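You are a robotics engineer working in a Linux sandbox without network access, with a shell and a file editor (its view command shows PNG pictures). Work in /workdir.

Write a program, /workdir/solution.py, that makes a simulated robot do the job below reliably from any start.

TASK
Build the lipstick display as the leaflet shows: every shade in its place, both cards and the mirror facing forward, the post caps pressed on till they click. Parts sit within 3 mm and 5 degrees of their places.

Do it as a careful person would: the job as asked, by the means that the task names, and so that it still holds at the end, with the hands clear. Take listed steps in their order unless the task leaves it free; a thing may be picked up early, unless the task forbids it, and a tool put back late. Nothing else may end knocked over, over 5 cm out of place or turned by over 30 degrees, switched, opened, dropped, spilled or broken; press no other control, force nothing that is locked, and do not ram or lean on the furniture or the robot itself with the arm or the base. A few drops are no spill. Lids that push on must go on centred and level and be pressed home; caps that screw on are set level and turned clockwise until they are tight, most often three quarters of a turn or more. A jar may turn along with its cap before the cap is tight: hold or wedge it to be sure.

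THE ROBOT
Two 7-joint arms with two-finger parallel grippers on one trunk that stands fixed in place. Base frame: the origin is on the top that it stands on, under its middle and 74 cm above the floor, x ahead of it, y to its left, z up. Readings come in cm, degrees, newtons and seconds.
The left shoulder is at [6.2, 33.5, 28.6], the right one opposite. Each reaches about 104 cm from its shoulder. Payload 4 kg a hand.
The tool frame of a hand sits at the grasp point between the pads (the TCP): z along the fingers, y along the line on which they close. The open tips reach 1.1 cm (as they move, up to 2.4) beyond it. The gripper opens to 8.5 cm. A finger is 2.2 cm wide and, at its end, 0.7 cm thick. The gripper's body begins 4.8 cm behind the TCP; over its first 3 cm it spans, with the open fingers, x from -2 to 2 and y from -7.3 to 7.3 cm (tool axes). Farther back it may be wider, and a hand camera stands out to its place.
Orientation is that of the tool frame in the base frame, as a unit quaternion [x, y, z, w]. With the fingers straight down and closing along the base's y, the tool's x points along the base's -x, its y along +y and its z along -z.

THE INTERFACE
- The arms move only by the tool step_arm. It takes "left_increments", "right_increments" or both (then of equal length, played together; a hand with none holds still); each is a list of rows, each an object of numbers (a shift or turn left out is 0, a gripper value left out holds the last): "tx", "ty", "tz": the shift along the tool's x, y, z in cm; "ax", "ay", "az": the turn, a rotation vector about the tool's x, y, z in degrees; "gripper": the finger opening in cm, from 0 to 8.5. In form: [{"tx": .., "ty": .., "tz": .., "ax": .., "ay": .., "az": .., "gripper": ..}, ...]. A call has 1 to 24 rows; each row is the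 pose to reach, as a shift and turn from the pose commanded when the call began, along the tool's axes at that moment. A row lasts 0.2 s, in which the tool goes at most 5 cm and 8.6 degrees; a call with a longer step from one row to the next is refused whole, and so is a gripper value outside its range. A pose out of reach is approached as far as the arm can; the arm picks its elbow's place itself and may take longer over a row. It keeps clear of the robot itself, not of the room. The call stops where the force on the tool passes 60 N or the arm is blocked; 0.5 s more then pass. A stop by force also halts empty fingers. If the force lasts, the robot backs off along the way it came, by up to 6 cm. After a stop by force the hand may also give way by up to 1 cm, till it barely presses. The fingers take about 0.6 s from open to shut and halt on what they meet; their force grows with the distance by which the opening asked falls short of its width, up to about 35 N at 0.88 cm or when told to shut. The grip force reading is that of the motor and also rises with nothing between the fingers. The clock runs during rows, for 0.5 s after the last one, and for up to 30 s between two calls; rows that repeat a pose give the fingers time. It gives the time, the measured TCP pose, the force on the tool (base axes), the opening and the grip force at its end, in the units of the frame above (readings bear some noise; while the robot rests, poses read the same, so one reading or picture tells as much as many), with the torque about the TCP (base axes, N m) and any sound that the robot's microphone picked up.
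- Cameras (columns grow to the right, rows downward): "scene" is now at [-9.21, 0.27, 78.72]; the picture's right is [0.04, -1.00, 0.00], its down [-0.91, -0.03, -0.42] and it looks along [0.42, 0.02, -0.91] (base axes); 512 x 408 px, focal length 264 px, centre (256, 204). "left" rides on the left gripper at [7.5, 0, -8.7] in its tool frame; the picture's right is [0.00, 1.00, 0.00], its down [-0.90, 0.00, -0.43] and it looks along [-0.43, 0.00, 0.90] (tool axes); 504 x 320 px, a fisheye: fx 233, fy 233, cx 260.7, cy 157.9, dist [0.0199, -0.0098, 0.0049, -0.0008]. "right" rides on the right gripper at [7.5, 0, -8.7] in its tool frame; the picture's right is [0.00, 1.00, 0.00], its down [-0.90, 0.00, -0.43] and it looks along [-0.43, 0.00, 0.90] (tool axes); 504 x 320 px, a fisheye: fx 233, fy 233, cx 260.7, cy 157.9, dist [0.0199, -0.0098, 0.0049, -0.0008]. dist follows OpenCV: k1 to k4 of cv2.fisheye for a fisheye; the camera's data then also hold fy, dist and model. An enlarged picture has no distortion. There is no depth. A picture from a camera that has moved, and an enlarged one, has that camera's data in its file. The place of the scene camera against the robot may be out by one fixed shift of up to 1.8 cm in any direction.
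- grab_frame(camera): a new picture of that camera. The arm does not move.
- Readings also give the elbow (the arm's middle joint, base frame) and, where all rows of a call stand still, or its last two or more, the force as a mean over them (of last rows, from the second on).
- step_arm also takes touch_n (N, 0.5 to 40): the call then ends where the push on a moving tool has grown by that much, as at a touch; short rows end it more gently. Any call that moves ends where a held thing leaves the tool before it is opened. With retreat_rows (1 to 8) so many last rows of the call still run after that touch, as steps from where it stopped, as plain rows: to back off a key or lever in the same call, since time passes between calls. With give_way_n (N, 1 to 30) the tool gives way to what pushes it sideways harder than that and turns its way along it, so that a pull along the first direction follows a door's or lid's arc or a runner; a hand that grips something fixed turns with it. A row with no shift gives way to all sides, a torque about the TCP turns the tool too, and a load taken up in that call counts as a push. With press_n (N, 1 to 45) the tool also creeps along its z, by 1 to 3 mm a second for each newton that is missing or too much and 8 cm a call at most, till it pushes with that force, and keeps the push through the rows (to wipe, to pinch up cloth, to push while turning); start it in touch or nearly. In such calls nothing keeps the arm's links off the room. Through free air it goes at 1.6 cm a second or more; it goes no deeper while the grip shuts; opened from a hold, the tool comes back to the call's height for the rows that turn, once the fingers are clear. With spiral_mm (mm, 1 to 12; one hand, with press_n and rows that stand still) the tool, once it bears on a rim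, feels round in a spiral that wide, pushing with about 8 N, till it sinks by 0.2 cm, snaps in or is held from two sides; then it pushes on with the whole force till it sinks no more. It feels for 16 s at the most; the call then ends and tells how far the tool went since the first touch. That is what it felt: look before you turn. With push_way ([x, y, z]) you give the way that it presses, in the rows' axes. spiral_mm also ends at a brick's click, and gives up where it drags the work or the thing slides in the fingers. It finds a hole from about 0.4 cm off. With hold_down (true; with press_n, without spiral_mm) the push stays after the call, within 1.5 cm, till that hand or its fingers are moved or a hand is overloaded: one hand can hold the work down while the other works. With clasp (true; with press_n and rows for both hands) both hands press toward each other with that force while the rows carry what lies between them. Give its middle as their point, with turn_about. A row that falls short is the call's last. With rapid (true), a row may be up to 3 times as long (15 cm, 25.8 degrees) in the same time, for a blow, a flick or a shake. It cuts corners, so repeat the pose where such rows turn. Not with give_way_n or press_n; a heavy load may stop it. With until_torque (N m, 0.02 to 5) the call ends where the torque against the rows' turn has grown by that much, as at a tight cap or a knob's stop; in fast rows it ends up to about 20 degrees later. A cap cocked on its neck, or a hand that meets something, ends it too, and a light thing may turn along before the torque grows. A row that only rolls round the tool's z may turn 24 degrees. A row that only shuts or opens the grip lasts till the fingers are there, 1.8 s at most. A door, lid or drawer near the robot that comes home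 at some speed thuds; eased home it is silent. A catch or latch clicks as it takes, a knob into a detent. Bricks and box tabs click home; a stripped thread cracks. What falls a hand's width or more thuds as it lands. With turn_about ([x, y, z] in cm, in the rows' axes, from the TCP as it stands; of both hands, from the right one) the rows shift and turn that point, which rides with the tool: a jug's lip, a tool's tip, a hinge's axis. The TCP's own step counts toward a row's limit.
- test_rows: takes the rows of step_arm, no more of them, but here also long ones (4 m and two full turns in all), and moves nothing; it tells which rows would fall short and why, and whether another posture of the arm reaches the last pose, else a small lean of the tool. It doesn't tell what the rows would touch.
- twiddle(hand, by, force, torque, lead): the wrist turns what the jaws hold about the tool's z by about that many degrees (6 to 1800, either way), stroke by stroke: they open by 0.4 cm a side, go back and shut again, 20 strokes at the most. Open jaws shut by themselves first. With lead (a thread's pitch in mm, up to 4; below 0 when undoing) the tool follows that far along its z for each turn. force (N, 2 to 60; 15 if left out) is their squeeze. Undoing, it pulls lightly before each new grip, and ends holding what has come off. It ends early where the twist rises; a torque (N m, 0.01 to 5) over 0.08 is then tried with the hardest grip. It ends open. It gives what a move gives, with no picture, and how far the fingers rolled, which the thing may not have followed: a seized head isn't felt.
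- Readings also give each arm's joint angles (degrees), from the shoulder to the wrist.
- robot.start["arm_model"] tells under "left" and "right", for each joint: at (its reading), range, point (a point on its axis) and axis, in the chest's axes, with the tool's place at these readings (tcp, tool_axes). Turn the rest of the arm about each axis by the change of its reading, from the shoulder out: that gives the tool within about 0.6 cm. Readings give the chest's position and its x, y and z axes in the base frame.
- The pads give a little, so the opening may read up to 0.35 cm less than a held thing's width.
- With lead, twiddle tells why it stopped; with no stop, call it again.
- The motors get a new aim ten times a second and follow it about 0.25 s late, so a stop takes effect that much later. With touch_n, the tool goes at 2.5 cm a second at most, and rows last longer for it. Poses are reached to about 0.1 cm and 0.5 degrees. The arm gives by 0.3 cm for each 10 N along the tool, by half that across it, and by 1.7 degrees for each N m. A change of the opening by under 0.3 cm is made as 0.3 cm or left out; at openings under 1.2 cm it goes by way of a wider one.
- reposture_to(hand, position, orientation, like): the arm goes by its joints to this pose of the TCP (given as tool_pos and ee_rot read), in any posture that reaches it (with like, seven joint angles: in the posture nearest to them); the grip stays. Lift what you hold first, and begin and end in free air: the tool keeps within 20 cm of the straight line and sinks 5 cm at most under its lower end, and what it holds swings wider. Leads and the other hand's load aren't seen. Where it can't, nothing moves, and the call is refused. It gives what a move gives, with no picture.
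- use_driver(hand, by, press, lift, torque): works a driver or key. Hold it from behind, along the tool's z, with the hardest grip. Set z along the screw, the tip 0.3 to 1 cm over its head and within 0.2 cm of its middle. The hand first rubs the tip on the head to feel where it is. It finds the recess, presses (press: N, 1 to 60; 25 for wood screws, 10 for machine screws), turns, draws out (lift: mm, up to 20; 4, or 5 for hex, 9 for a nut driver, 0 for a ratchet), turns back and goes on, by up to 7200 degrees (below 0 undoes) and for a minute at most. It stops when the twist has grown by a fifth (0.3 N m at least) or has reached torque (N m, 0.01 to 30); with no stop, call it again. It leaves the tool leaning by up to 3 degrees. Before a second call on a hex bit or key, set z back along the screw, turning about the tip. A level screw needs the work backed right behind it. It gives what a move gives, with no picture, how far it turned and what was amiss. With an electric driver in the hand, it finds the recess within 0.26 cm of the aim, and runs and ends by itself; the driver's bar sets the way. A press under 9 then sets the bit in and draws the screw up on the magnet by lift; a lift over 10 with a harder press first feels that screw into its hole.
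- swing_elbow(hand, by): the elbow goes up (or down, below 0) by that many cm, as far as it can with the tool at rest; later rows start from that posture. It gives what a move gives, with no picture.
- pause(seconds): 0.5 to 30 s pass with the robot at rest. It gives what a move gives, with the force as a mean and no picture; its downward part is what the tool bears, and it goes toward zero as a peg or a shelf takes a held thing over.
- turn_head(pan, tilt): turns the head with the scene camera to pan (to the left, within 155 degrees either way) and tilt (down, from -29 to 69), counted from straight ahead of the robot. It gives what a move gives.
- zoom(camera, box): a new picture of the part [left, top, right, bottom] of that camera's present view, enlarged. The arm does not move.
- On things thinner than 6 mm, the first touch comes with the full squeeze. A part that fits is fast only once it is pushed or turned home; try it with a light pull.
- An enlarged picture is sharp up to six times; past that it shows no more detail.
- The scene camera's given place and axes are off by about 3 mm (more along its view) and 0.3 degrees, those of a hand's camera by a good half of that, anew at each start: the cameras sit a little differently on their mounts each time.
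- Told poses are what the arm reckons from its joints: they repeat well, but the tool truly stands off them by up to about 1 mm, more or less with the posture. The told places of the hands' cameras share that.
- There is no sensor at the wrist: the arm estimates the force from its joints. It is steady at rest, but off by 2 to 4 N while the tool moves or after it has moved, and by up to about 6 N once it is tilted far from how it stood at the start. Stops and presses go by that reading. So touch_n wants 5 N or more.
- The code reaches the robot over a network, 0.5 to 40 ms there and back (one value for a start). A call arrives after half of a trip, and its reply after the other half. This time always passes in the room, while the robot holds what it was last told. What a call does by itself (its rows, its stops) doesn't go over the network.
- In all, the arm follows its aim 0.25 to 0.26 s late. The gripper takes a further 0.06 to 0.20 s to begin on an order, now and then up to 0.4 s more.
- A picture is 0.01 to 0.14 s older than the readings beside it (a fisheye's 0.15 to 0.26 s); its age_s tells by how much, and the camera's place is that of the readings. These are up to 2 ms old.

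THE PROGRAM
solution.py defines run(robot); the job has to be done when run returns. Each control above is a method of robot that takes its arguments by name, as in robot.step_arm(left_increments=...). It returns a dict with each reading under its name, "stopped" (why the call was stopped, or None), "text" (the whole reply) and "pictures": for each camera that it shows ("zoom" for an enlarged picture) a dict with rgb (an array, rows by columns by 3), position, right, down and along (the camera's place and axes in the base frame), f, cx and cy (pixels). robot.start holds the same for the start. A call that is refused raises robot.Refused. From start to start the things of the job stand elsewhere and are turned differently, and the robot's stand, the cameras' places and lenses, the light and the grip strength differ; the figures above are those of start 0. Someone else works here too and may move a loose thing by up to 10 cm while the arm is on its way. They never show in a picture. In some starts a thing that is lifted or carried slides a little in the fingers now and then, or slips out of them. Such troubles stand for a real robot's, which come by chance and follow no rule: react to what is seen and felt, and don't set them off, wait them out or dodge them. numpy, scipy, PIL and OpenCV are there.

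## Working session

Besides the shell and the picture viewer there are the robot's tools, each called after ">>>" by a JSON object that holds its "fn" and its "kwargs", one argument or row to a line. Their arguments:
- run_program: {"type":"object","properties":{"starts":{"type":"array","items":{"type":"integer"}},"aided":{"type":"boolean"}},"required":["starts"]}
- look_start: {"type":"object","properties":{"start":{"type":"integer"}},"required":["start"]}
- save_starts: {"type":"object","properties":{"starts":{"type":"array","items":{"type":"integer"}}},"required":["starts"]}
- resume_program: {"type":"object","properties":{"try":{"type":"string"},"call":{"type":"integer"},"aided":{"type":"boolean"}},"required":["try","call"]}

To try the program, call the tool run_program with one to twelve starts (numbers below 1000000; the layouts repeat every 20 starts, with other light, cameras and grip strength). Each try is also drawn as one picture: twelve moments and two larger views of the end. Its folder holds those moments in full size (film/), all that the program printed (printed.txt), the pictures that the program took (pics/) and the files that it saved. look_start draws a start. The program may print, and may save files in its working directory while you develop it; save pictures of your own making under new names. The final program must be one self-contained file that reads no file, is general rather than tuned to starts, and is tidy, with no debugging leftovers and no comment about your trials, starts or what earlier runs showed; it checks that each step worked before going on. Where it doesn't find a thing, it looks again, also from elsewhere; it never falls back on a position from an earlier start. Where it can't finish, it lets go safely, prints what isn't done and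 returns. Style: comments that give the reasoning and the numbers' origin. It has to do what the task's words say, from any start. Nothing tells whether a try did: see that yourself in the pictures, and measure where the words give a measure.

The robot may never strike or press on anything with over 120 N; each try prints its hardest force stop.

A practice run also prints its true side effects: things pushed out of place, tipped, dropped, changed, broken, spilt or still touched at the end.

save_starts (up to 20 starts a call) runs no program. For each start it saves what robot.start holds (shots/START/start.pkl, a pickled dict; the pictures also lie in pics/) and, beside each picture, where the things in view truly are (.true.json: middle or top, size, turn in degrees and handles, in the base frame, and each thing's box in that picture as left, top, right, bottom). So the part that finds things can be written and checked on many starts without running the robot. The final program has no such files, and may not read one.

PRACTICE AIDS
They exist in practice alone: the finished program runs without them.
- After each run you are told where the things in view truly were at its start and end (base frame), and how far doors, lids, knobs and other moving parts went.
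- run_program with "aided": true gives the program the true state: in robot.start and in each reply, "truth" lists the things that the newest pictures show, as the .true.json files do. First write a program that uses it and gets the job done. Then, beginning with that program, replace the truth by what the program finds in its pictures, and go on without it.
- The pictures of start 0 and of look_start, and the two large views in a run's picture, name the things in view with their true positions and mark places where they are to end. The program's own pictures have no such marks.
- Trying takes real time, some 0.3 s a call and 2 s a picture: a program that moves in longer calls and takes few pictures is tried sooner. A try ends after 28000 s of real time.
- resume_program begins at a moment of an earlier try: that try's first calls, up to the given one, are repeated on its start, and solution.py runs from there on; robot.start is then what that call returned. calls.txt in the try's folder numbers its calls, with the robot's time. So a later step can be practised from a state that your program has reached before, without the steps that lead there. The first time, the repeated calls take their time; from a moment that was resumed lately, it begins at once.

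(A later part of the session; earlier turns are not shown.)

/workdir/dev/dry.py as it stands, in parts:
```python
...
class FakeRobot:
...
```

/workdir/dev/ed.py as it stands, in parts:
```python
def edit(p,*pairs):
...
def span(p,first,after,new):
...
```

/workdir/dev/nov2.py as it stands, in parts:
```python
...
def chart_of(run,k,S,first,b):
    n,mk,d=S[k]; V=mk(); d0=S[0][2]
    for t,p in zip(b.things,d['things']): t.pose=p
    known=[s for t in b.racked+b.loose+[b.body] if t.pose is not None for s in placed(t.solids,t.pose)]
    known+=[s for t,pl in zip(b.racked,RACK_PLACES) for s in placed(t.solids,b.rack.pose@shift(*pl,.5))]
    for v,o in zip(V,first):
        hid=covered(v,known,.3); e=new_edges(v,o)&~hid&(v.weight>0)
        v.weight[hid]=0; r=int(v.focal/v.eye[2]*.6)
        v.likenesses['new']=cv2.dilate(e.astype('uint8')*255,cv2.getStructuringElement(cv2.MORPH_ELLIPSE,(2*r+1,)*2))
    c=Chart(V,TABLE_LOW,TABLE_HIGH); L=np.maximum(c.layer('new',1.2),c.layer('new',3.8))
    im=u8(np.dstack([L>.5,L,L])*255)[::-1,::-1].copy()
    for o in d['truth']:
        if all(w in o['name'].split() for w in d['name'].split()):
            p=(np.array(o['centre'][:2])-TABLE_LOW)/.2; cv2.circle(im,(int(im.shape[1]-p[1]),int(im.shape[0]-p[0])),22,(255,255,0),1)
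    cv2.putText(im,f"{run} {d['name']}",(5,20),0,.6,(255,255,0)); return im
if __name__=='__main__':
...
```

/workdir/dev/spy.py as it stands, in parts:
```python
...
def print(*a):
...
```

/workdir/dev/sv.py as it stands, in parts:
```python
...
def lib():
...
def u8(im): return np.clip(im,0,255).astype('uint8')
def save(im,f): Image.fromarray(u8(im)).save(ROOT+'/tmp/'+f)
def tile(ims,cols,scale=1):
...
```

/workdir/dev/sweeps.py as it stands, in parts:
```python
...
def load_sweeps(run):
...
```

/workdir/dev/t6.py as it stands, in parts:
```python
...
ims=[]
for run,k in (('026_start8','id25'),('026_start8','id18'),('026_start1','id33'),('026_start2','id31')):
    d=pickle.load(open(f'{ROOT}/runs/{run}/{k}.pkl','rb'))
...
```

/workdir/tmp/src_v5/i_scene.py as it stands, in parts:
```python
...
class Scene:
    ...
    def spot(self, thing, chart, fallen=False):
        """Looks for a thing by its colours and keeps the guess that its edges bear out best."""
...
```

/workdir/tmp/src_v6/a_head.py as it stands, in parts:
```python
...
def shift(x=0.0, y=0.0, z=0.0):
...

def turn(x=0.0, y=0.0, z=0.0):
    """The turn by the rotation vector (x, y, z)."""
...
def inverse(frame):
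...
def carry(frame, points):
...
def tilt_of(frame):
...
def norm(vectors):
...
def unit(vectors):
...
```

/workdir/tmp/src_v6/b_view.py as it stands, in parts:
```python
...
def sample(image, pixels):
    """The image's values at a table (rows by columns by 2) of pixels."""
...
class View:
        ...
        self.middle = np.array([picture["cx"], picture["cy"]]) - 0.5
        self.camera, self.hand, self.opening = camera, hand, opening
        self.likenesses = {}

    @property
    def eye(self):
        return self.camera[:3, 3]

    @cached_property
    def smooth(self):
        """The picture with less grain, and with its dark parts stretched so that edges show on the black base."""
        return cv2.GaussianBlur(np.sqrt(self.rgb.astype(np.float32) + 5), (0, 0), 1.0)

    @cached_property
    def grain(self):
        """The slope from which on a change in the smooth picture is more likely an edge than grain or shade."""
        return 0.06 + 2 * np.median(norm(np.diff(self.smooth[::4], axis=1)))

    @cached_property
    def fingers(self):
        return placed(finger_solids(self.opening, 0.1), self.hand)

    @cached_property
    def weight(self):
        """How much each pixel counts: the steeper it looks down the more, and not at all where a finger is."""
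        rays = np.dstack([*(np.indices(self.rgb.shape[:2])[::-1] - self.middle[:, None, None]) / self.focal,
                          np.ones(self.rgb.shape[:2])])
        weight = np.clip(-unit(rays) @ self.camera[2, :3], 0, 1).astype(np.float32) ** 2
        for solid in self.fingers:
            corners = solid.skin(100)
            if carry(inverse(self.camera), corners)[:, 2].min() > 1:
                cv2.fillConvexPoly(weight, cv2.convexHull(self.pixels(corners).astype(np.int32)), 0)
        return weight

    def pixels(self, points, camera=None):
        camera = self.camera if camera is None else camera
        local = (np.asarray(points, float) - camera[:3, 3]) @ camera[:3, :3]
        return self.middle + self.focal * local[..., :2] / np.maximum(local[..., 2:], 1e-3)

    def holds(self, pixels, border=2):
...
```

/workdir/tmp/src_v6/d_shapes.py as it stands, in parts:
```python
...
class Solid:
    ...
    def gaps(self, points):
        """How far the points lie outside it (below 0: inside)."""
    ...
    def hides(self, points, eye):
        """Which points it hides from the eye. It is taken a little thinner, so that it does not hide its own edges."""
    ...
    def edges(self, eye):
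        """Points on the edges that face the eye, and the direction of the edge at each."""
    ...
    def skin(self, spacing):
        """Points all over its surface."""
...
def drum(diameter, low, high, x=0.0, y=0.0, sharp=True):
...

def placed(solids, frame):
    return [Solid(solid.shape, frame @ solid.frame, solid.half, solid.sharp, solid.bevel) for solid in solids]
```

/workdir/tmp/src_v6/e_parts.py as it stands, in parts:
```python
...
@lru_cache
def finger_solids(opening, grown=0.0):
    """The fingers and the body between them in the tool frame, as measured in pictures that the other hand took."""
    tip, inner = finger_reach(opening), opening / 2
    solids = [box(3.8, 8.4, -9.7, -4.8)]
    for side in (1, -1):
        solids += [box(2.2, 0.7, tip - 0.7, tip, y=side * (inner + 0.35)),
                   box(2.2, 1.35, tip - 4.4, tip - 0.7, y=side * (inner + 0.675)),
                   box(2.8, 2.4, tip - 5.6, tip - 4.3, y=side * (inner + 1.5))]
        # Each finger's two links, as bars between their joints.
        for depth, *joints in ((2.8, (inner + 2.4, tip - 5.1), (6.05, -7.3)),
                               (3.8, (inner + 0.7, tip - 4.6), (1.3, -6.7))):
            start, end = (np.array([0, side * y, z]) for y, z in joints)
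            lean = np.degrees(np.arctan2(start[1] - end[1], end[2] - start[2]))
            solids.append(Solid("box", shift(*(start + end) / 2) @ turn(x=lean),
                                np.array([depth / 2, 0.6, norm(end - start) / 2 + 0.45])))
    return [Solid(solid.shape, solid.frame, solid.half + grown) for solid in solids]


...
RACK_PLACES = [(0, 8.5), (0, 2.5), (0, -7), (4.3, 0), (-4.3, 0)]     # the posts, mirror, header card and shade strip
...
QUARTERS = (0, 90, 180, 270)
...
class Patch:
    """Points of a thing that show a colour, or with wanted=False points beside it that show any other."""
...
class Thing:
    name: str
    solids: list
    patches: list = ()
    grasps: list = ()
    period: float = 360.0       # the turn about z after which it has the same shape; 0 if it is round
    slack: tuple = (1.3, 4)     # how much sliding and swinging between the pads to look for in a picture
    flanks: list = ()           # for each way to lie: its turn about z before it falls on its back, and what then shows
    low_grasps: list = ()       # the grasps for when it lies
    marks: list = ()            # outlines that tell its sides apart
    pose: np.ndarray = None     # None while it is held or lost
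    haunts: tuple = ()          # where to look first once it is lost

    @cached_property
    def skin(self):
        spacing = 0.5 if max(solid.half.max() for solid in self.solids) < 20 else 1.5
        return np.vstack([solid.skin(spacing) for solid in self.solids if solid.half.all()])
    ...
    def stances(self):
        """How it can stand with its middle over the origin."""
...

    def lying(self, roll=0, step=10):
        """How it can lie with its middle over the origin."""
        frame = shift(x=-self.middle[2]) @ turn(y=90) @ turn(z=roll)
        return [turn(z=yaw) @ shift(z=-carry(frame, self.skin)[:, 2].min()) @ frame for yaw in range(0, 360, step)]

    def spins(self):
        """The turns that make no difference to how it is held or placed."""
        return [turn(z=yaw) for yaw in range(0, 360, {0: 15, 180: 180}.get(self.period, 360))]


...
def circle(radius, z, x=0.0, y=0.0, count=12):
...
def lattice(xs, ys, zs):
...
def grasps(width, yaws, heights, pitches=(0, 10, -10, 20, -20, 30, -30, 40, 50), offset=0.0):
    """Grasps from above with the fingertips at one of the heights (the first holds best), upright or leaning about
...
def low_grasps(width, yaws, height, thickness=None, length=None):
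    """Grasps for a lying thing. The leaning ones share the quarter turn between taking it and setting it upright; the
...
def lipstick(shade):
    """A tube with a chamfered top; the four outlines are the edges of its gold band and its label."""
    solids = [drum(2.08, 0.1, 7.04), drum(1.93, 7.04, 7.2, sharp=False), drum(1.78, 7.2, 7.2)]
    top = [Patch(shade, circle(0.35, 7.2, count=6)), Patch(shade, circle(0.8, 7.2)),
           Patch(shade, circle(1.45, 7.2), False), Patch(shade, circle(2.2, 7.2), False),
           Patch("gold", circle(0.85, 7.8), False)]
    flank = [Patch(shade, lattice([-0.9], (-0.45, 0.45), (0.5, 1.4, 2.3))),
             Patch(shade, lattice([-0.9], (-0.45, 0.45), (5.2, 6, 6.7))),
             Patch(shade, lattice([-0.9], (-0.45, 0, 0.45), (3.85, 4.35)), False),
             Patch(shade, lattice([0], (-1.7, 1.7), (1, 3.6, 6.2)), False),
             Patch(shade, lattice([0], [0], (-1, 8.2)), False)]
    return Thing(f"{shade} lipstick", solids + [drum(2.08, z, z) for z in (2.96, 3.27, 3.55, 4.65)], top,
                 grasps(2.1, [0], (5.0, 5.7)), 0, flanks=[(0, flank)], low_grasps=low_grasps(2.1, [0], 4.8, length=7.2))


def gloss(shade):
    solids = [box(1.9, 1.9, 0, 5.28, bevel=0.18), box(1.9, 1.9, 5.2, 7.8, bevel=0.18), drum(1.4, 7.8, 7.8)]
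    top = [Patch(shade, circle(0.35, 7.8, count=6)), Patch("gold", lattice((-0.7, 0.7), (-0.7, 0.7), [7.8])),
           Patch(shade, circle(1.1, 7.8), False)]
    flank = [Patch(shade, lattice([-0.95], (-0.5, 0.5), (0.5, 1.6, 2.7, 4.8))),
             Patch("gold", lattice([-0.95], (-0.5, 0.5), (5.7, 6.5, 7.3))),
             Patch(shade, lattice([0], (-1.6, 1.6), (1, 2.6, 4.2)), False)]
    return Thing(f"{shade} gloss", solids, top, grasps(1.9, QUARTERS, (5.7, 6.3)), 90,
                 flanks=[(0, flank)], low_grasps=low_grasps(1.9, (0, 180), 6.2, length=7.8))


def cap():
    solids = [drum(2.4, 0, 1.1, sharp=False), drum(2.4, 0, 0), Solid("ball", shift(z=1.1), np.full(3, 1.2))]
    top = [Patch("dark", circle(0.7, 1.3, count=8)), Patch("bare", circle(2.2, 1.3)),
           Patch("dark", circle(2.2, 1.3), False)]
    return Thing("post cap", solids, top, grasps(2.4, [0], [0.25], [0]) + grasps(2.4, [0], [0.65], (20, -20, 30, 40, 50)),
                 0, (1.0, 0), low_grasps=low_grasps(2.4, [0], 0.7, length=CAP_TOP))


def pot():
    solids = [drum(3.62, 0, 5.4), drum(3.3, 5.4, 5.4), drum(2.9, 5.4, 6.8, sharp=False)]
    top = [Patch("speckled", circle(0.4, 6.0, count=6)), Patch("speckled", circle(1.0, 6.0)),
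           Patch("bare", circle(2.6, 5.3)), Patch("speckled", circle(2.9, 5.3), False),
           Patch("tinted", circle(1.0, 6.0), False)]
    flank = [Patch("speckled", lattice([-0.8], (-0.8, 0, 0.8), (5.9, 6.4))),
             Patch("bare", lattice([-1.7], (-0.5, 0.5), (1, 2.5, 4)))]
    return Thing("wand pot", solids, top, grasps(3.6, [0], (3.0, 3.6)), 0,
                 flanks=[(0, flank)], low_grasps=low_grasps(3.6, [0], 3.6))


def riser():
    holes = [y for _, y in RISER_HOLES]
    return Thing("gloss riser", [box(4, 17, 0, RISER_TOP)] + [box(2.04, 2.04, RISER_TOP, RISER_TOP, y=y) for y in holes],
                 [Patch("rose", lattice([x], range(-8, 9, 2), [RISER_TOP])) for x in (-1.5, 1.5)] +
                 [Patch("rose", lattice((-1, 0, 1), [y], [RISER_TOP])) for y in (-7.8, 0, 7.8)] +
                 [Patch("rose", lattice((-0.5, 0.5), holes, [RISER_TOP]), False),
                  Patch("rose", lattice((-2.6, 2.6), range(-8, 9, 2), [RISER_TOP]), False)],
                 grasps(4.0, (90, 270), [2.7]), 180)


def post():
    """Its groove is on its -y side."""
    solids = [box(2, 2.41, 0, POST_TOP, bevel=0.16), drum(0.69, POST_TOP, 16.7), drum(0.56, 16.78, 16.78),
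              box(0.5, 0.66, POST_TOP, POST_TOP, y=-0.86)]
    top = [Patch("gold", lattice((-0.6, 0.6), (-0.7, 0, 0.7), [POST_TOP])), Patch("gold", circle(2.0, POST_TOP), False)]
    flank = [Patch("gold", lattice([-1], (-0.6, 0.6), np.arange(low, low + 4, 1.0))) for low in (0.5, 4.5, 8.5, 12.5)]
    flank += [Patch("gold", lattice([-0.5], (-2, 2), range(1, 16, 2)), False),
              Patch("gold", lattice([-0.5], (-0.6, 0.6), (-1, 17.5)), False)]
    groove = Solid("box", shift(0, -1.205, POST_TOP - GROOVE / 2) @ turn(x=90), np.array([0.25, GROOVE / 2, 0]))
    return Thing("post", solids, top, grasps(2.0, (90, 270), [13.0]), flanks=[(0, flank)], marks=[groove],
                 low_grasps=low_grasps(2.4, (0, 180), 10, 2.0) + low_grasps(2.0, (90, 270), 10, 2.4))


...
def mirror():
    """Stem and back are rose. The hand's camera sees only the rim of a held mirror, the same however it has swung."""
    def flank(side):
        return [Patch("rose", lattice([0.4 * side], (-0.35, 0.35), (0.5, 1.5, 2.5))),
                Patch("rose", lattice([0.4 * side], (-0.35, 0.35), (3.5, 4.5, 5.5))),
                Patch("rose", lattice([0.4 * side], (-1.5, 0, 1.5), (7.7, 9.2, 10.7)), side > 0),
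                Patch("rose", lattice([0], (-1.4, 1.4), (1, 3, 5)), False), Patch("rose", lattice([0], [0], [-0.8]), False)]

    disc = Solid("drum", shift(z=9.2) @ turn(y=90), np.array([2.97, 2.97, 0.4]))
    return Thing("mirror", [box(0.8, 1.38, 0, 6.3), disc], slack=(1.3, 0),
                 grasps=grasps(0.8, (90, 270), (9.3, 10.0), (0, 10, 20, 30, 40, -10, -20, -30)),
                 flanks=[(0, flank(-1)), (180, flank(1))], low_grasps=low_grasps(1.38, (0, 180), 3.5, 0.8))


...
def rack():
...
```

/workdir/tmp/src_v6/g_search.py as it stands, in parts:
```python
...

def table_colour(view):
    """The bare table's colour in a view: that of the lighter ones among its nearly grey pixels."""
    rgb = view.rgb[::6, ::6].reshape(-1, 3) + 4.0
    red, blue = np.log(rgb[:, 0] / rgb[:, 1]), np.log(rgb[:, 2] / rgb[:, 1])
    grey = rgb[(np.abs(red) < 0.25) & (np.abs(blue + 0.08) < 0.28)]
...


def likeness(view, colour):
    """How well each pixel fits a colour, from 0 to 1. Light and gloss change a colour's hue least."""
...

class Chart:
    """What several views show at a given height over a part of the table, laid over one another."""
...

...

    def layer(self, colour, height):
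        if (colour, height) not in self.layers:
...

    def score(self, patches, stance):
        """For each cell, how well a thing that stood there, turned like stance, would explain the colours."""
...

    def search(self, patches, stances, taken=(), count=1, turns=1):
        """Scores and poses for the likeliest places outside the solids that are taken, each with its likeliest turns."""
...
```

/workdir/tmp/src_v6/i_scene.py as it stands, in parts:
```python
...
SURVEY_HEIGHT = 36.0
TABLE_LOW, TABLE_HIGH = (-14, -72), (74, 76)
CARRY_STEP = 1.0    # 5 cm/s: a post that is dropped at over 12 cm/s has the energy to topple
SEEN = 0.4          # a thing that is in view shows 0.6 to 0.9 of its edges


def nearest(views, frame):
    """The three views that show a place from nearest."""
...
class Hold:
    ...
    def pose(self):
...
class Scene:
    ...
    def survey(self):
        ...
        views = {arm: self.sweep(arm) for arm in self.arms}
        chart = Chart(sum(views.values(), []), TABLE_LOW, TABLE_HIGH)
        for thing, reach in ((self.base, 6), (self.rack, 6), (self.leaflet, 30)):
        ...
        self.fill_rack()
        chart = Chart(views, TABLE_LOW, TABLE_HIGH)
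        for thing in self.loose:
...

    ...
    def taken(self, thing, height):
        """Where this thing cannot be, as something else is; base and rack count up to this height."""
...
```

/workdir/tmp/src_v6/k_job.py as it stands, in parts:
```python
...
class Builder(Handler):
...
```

View /workdir/tmp/a.png

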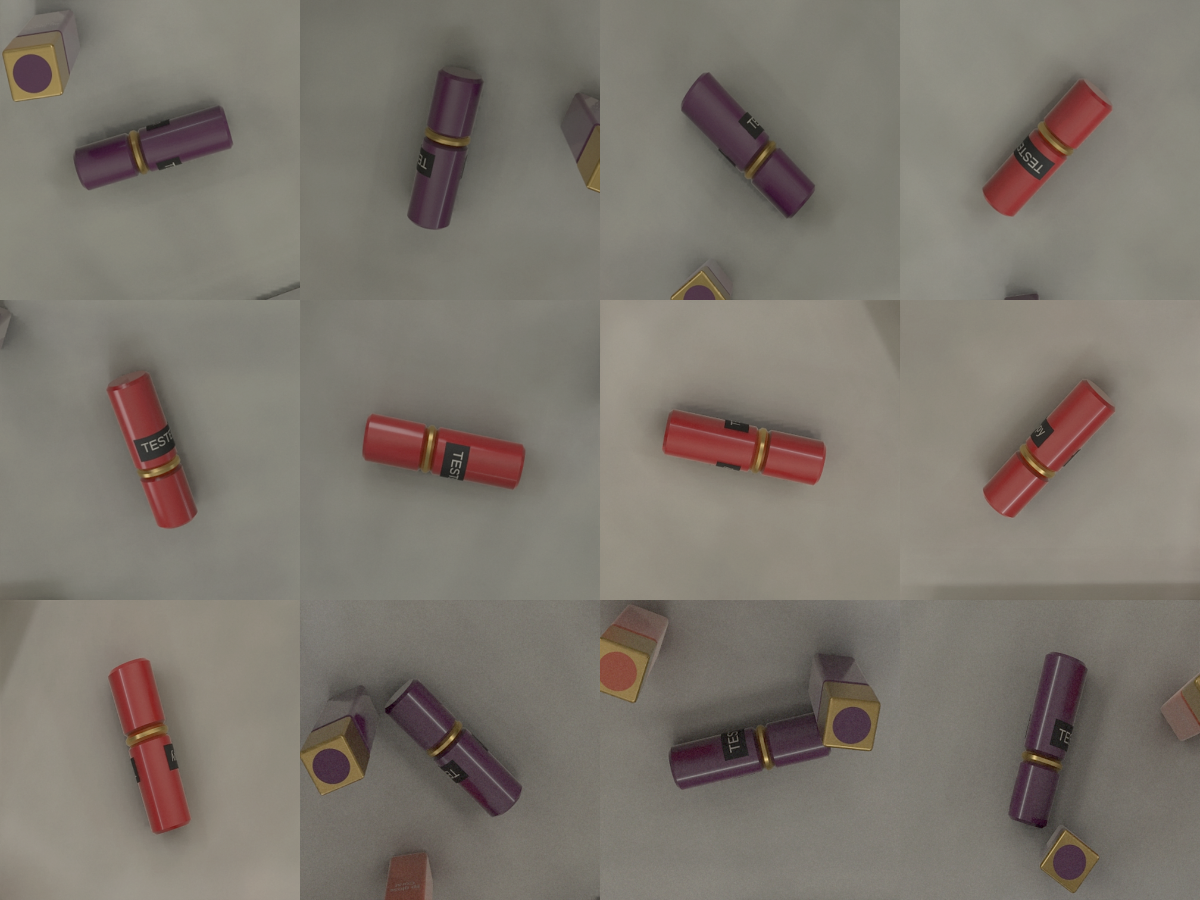

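```bash
cd /workdir/dev; cat > e1.py <<'E'
from ed import *
# view
span('src/b_view.py','    @cached_property\n    def weight','    def pixels','''    @cached_property
    def weight(self):
        """How much each pixel counts: the steeper it looks down the more, and not at all where a finger is."""
        rays = np.dstack([*(np.indices(self.rgb.shape[:2])[::-1] - self.middle[:, None, None]) / self.focal,
                          np.ones(self.rgb.shape[:2])])
        return np.clip(-unit(rays) @ self.camera[2, :3], 0, 1).astype(np.float32) ** 2 * self.beside(self.fingers)

    def beside(self, solids):
        """For each pixel 0 if one of the solids covers it, else 1."""
        mask = np.ones(self.rgb.shape[:2], np.float32)
        for solid in solids:
            corners = solid.skin(100 if solid.shape == "box" else solid.half[0] / 2)
            corners = corners[carry(inverse(self.camera), corners)[:, 2] > 1]
            if len(corners):
                cv2.fillConvexPoly(mask, cv2.convexHull(self.pixels(corners).astype(np.int32)), 0)
        return mask

''')
edit('src/b_view.py','placed(finger_solids(self.opening, 0.1), self.hand)','placed(finger_solids(self.opening), self.hand, 0.1)')
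edit('src/d_shapes.py','''def placed(solids, frame):
    return [Solid(solid.shape, frame @ solid.frame, solid.half, solid.sharp, solid.bevel) for solid in solids]''',
'''def placed(solids, frame, grown=0.0):
    return [Solid(solid.shape, frame @ solid.frame, solid.half + grown, solid.sharp, solid.bevel) for solid in solids]''')
edit('src/e_parts.py','def finger_solids(opening, grown=0.0):','def finger_solids(opening):','    return [Solid(solid.shape, solid.frame, solid.half + grown) for solid in solids]\n','    return solids\n',
'''    flanks: list = ()           # for each way to lie: its turn about z before it falls on its back, and what then shows
''','''    sides: list = ((90, 0),)    # how else it can rest: tipped by the first angle, after a turn about z by the second
    tells: list = ()            # patches that tell its ends, sides or shade apart however it rests
''')
span('src/e_parts.py','    def lying(self','    def spins','''    def resting(self, sides, step):
        """How it can rest on these sides with its middle over the origin."""
        frames = [turn(y=tilt) @ turn(z=roll) @ shift(*-self.middle) for tilt, roll in sides]
        frames = [shift(z=-carry(frame, self.skin)[:, 2].min()) @ frame for frame in frames]
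        return [turn(z=yaw) @ frame for frame in frames
                for yaw in np.arange(0, 360 if self.period or abs(frame[2, 2]) < 0.5 else 1, step)]

''')
span('src/e_parts.py','    flank = [Patch(shade, lattice([-0.9]','def gloss','''    tells = [Patch(shade, np.vstack([circle(1.04, z) for z in (1, 2, 5.5, 6.5)] + [circle(0.5, 7.2)])),
             Patch("gold", circle(1.04, 3.12, count=24))]
    return Thing(f"{shade} lipstick", solids + [drum(2.08, z, z) for z in (2.96, 3.27, 3.55, 4.65)], top,
                 grasps(2.1, [0], (5.0, 5.7)), 0, tells=tells, low_grasps=low_grasps(2.1, [0], 4.8, length=7.2))


''')
span('src/e_parts.py','    flank = [Patch(shade, lattice([-0.95]','def cap','''    tells = [Patch(shade, np.vstack([circle(0.95, z, count=4) for z in (0.5, 1.3, 2.1)] + [circle(0.35, 7.8)])),
             Patch("gold", np.vstack([circle(0.95, z, count=4) for z in (5.7, 6.5, 7.3)] + [circle(1, 7.8, count=8)]))]
    return Thing(f"{shade} gloss", solids, top, grasps(1.9, QUARTERS, (5.7, 6.3)), 90,
                 tells=tells, low_grasps=low_grasps(1.9, (0, 180), 6.2, length=7.8))


''')
edit('src/e_parts.py','0, (1.0, 0), low_grasps=','0, (1.0, 0), ((90, 0), (180, 0)), low_grasps=')
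span('src/e_parts.py','    flank = [Patch("speckled"','def riser','''    return Thing("wand pot", solids, top, grasps(3.6, [0], (3.0, 3.6)), 0,
                 tells=[Patch("speckled", circle(1.45, 6.0))], low_grasps=low_grasps(3.6, [0], 3.6))


''')
span('src/e_parts.py','    flank = [Patch("gold", lattice([-1]','    groove =','')
edit('src/e_parts.py','flanks=[(0, flank)], marks=[groove],','sides=[(90, roll) for roll in QUARTERS], marks=[groove],')
span('src/e_parts.py','    def flank(side):','    disc =','')
edit('src/e_parts.py','''                 flanks=[(0, flank(-1)), (180, flank(1))], low_grasps''','''                 sides=((90, 0), (90, 180)), low_grasps=low_grasps(1.38, (0, 180), 3.5, 0.8),
                 tells=[Patch("rose", lattice([0.4 * side], (-1.5, 0, 1.5), (7.7, 9.2, 10.7)), side > 0) for side in (1, -1)])
XX''','\nXX=low_grasps(1.38, (0, 180), 3.5, 0.8))','')
edit('src/e_parts.py','grasps(4.0, (90, 270), [2.7]), 180)','grasps(4.0, (90, 270), [2.7]), 180, sides=((90, 0), (90, 90), (90, 270), (180, 0)))')
# chart
span('src/g_search.py','    def layer(self','    def score','''    def spread(self, view, image, height):
        """An image in the view's pixels, as it falls on the cells at this height."""
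        lens = np.array([[view.focal, 0, view.middle[0]], [0, view.focal, view.middle[1]], [0, 0, 1]])
        cells = np.array([[0, self.CELL, TABLE_LOW[0]], [self.CELL, 0, TABLE_LOW[1]], [0, 0, height], [0, 0, 1]])
        return cv2.warpPerspective(image, lens @ inverse(view.camera)[:3] @ cells, self.shape[::-1],
                                   flags=cv2.INTER_LINEAR | cv2.WARP_INVERSE_MAP)

    def layer(self, colour, height):
        if (colour, height) not in self.layers:
            total = sum(self.spread(view, np.dstack([likeness(view, colour) * view.weight, view.weight]), height)
                        for view in self.views)
            self.layers[colour, height] = total[..., 0] / (total[..., 1] + 0.05)
        return self.layers[colour, height]

''')
span('src/g_search.py','class Chart:','    def spread','''def agreement(thing, frame, views):
    """How well the views show the colours that tell a thing's ends, sides or shade apart; 1 if it has none."""
    result = 1.0
    for patch in thing.tells:
        points, shown = carry(frame, patch.points), []
        for view in views:
            pixels = view.pixels(points)
            seen = view.holds(pixels) & ~np.any([solid.hides(points, view.eye) for solid in placed(thing.solids, frame)], 0)
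            shown += list(sample(likeness(view, patch.colour), pixels[None])[0, seen])
        if shown:
            result *= np.mean(shown) if patch.wanted else 1 - np.mean(shown)
    return result


class Chart:
    """What several views show of the table at a given height, laid over one another."""
    CELL = 0.2

    def __init__(self, views):
        self.views, self.layers = views, {}
        self.shape = tuple(np.ceil(np.subtract(TABLE_HIGH, TABLE_LOW) / self.CELL).astype(int))
        self.places = TABLE_LOW + self.CELL * np.stack(np.indices(self.shape), -1)

''')
span('src/g_search.py','    def search(self',None,'''    def search(self, patches, stances, taken=(), count=1):
        """Scores and poses for the likeliest places outside the solids that are taken."""
        scores = np.array([self.score(patches, stance) for stance in stances])
        best, found = scores.max(0), []
        while len(found) < count and best.max() > 0:
            cell = np.unravel_index(best.argmax(), self.shape)
            if all(solid.gaps(np.r_[self.places[cell], 1]) > 0.5 for solid in taken):
                found.append((float(best[cell]), shift(*self.places[cell]) @ stances[scores[:, cell[0], cell[1]].argmax()]))
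            best[norm(self.places - self.places[cell]) < 2] = 0
        return found


class Changes(Chart):
    """The edges that a sweep shows, but that the survey did not show from the same places and no known solid explains."""
    PLANE = 1.5     # about the middle of a lying thing
    REACH = 25      # in cells: how far from the middle of its new edges a partly hidden thing may lie
    MARGIN = 100    # in cells: that and half the longest thing, with room for a slanting view

    def __init__(self, views, survey, known):
        super().__init__(views)
        self.fields, total, weights = [], 0, 0.1
        for view, old in zip(views, survey):
            weight = self.spread(view, view.weight * view.beside(known), self.PLANE)
            shared = cv2.erode(weight * self.spread(old, old.weight, self.PLANE), np.ones((5, 5))) > 0
            now, before = self.slopes(view), self.slopes(old)
            new = shared & (np.abs(now) > 2 * view.grain + 1.3 * cv2.dilate(np.abs(before), np.ones((3, 3))))
            cells = np.nonzero(new)
            self.fields.append((cells, now[cells] / np.abs(now[cells])))
            total, weights = total + weight * cv2.dilate(np.float32(new), np.ones((5, 5))), weights + weight * shared
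        self.new = np.minimum(total / weights, 1)

    def slopes(self, view):
        """The picture's slope in each cell as a complex number, with its angle doubled: so an edge counts the same
        whichever side is the lighter one."""
        down, across = np.gradient(self.spread(view, view.smooth, self.PLANE), axis=(0, 1))
        squares = ((down + 1j * across) ** 2).sum(-1)
        return squares / np.sqrt(np.abs(squares) + 1e-6)

    def spots(self, count):
        """The middles of the largest patches in which most views show something new."""
        joined = cv2.morphologyEx(np.uint8(self.new > 0.5), cv2.MORPH_CLOSE, np.ones((5, 5)))
        _, _, stats, middles = cv2.connectedComponentsWithStats(joined)
        areas = stats[1:, cv2.CC_STAT_AREA] * self.CELL ** 2
        return [tuple(middles[1 + i, ::-1].astype(int)) for i in np.argsort(-areas)[:count] if areas[i] > 1.5]

    def scan(self, solids, stances, spot):
        """For each stance, how many more of the solids' edges are new than not, and the pose near the spot for that."""
        size, middle = 2 * self.REACH + 1, shift(*self.places[spot])
        scores = np.zeros((len(stances), size, size), np.float32)
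        nearby = sorted(zip(self.views, self.fields), key=lambda pair: norm(pair[0].eye - middle[:3, 3]))
        for view, (cells, slopes) in [pair for pair in nearby if pair[0].holds(pair[0].pixels(middle[:3, 3]), 20)][:4]:
            field = np.zeros(self.shape, np.complex64)
            field[cells] = slopes
            field = np.pad(field, self.MARGIN)[spot[0]:, spot[1]:][:2 * self.MARGIN + 1, :2 * self.MARGIN + 1]
            field = cv2.GaussianBlur(np.dstack([field.real, field.imag]), (0, 0), 0.8)
            windows = np.lib.stride_tricks.sliding_window_view(field, (size, size), (0, 1))
            eye = view.eye - middle[:3, 3]
            for score, stance in zip(scores, stances):
                points, ways = map(np.vstack, zip(*(solid.edges(eye) for solid in placed(solids, stance) if solid.sharp)))
                starts, ends = (eye[:2] + (p - eye)[:, :2] * (eye[2] - self.PLANE) / (eye - p)[:, 2:]
                                for p in (points, points + 0.01 * ways))
                across = -((ends - starts) @ (100, 100j)) ** 2
                rows, columns = np.clip(np.rint(starts / self.CELL).astype(int) + self.MARGIN - self.REACH, 0, len(windows) - 1).T
                score += np.einsum("nkij,nk->ij", windows[rows, columns], np.float32(np.c_[across.real, across.imag]))
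                score -= 0.3 * np.abs(across).sum()
        best = [np.unravel_index(score.argmax(), score.shape) for score in scores]
        return [(float(score[cell]), shift(*(np.array(cell) - self.REACH) * self.CELL) @ middle @ stance)
                for score, cell, stance in zip(scores, best, stances)]
''')
edit('src/g_search.py','def table_colour(view):','TABLE_LOW, TABLE_HIGH = (-14, -72), (74, 76)\n\n\ndef table_colour(view):')
edit('src/i_scene.py','TABLE_LOW, TABLE_HIGH = (-14, -72), (74, 76)\n','','Chart(sum(views.values(), []), TABLE_LOW, TABLE_HIGH)','Chart(sum(views.values(), []))','chart = Chart(views, TABLE_LOW, TABLE_HIGH)','chart = Chart(views)')
E
python3 e1.py; cat > nov3.py <<'E'
from sweeps import *
import dry,time
b=Builder(dry.FakeRobot(0)); ims=[]; C=[]
for run,ks in (('026_start1',(1,2)),('026_start2',(1,2)),('026_start8',(1,2,4,5))):
    S=load_sweeps(run); first=S[0][1]()
    for k in ks:
        n,mk,d=S[k]; V=mk()
        for t,p in zip(b.things,d['things']): t.pose=p
        th=b.things[d['index']]; th.pose=None
        known=[s for t in b.racked+b.loose+[b.body] if t.pose is not None for s in placed(t.solids,t.pose,.8)]
        known+=[s for t,pl in zip(b.racked,RACK_PLACES) for s in placed(t.solids,b.rack.pose@shift(*pl,.5),.2)]
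        t0=time.time(); c=Changes(V,first,known); L=c.new; t1=time.time()
        im=u8(np.dstack([L>.5,L,L])*255).copy()
        st=th.resting([(0,0),*th.sides],min(20,23/th.corners.ptp(0).max()*2)); st=st+[shift(z=2.5)@s for s in st]
        for sp in c.spots(4):
            sc,F=max(c.scan(th.solids,st,sp),key=lambda r:r[0]); print(run,th.name,c.places[sp],round(sc),carry(F,th.middle).round(1),round(tilt_of(F)),round(agreement(th,F,nearest(V,F)),2))
            for p in (carry(F,th.skin[::5])[:,:2]-TABLE_LOW)/.2 if sc>0 else []: cv2.circle(im,(int(p[1]),int(p[0])),1,(0,255,0),-1)
        print('   true',[(o['centre'],o['tilt']) for o in d['truth'] if all(w in o['name'].split() for w in d['name'].split())],round(t1-t0,1),round(time.time()-t1,1))
        im=im[::-1,::-1].copy(); cv2.putText(im,f"{run} {d['name']}",(5,20),0,.6,(255,255,0)); ims.append(im)
save(tile(ims,2,.7),'a.png')
E
sed -i 's/th.corners.ptp(0)/np.ptp(th.corners,axis=0)/' nov3.py; rm -f ../tmp/a.png; python3 nov3.py
```

```text
026_start1 post [66.6 27.8] -3 [63.4 32.8  1. ] 90 1.0
   true [([63.5, 28.5, 3.7], 71), ([42.0, 24.0, 8.9], 0)] 2.0 17.1
026_start1 wand pot [31.2 37.6] 56 [31.4 38.8  1.8] 90 0.4
026_start1 wand pot [43.8  4. ] -39 [43.6  5.6  1.8] 90 0.0
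026_start1 wand pot [37.8  9. ] -41 [42.8  6.   1.8] 90 0.05
026_start1 wand pot [47.4 74.6] -15 [46.2 71.6  1.8] 90 0.01
   true [([31.2, 38.7, 1.8], 90)] 1.4 1.9
   true [([57.4, 44.4, 1.0], 90), ([51.8, 2.7, 1.0], 90)] 1.6 0.0
026_start2 mirror [38.6 10. ] -76 [39.8  9.8  0.4] 90 0.69
026_start2 mirror [50.2  0.2] -128 [54.4 -0.6  0.4] 90 0.93
026_start2 mirror [25.6 10. ] -101 [25.4 10.2  2.9] 90 0.99
026_start2 mirror [33.8  2.6] -114 [38.8  3.8  0.4] 90 0.96
   true [([37.7, 11.5, 6.1], 0)] 1.5 22.4
026_start8 post [54.8 34.2] -79 [59.8 29.4  1.2] 90 1.0
026_start8 post [ 39.2 -33. ] 19 [ 35.2 -28.    1. ] 90 1.0
026_start8 post [ 25.4 -28.4] 1 [ 26.8 -32.2   1.2] 90 1.0
026_start8 post [63.  26.6] -111 [59.  28.2  1. ] 90 1.0
   true [([53.0, 32.3, 2.2], 81), ([39.2, -12.5, 9.2], 0)] 1.5 65.0
026_start8 post cap [12.2 16.4] 103 [12.2 16.8  1.2] 0 1.0
026_start8 post cap [38.  -1.8] -39 [39.2 -1.   1.2] 90 1.0
026_start8 post cap [63.4 26.6] -25 [63.  27.8  1.2] 90 1.0
026_start8 post cap [36.  10.2] -29 [36.8 12.4  1.2] 90 1.0
   true [] 1.3 0.5
026_start8 post cap [12.2 16.2] 105 [12.2 16.8  1.2] 0 1.0
026_start8 post cap [11.6  8.2] 100 [11.2  8.6  1.2] 0 1.0
026_start8 post cap [63.4 26.6] -26 [62.6 28.   1.2] 90 1.0
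026_start8 post cap [38. -4.] -34 [39.6 -8.6  1.2] 90 1.0
   true [] 1.3 0.6
026_start8 wand pot [64.  29.4] 102 [63.6 30.2  1.8] 90 0.02
026_start8 wand pot [12.2 16.2] 6 [12.4 17.2  1.8] 90 0.0
026_start8 wand pot [11.6  8.2] -9 [12.  13.2  1.8] 90 0.13
026_start8 wand pot [38.  -1.8] -49 [35.6 -0.8  1.8] 90 0.0
   true [([17.4, -1.2, 1.8], 90)] 1.3 2.2
```

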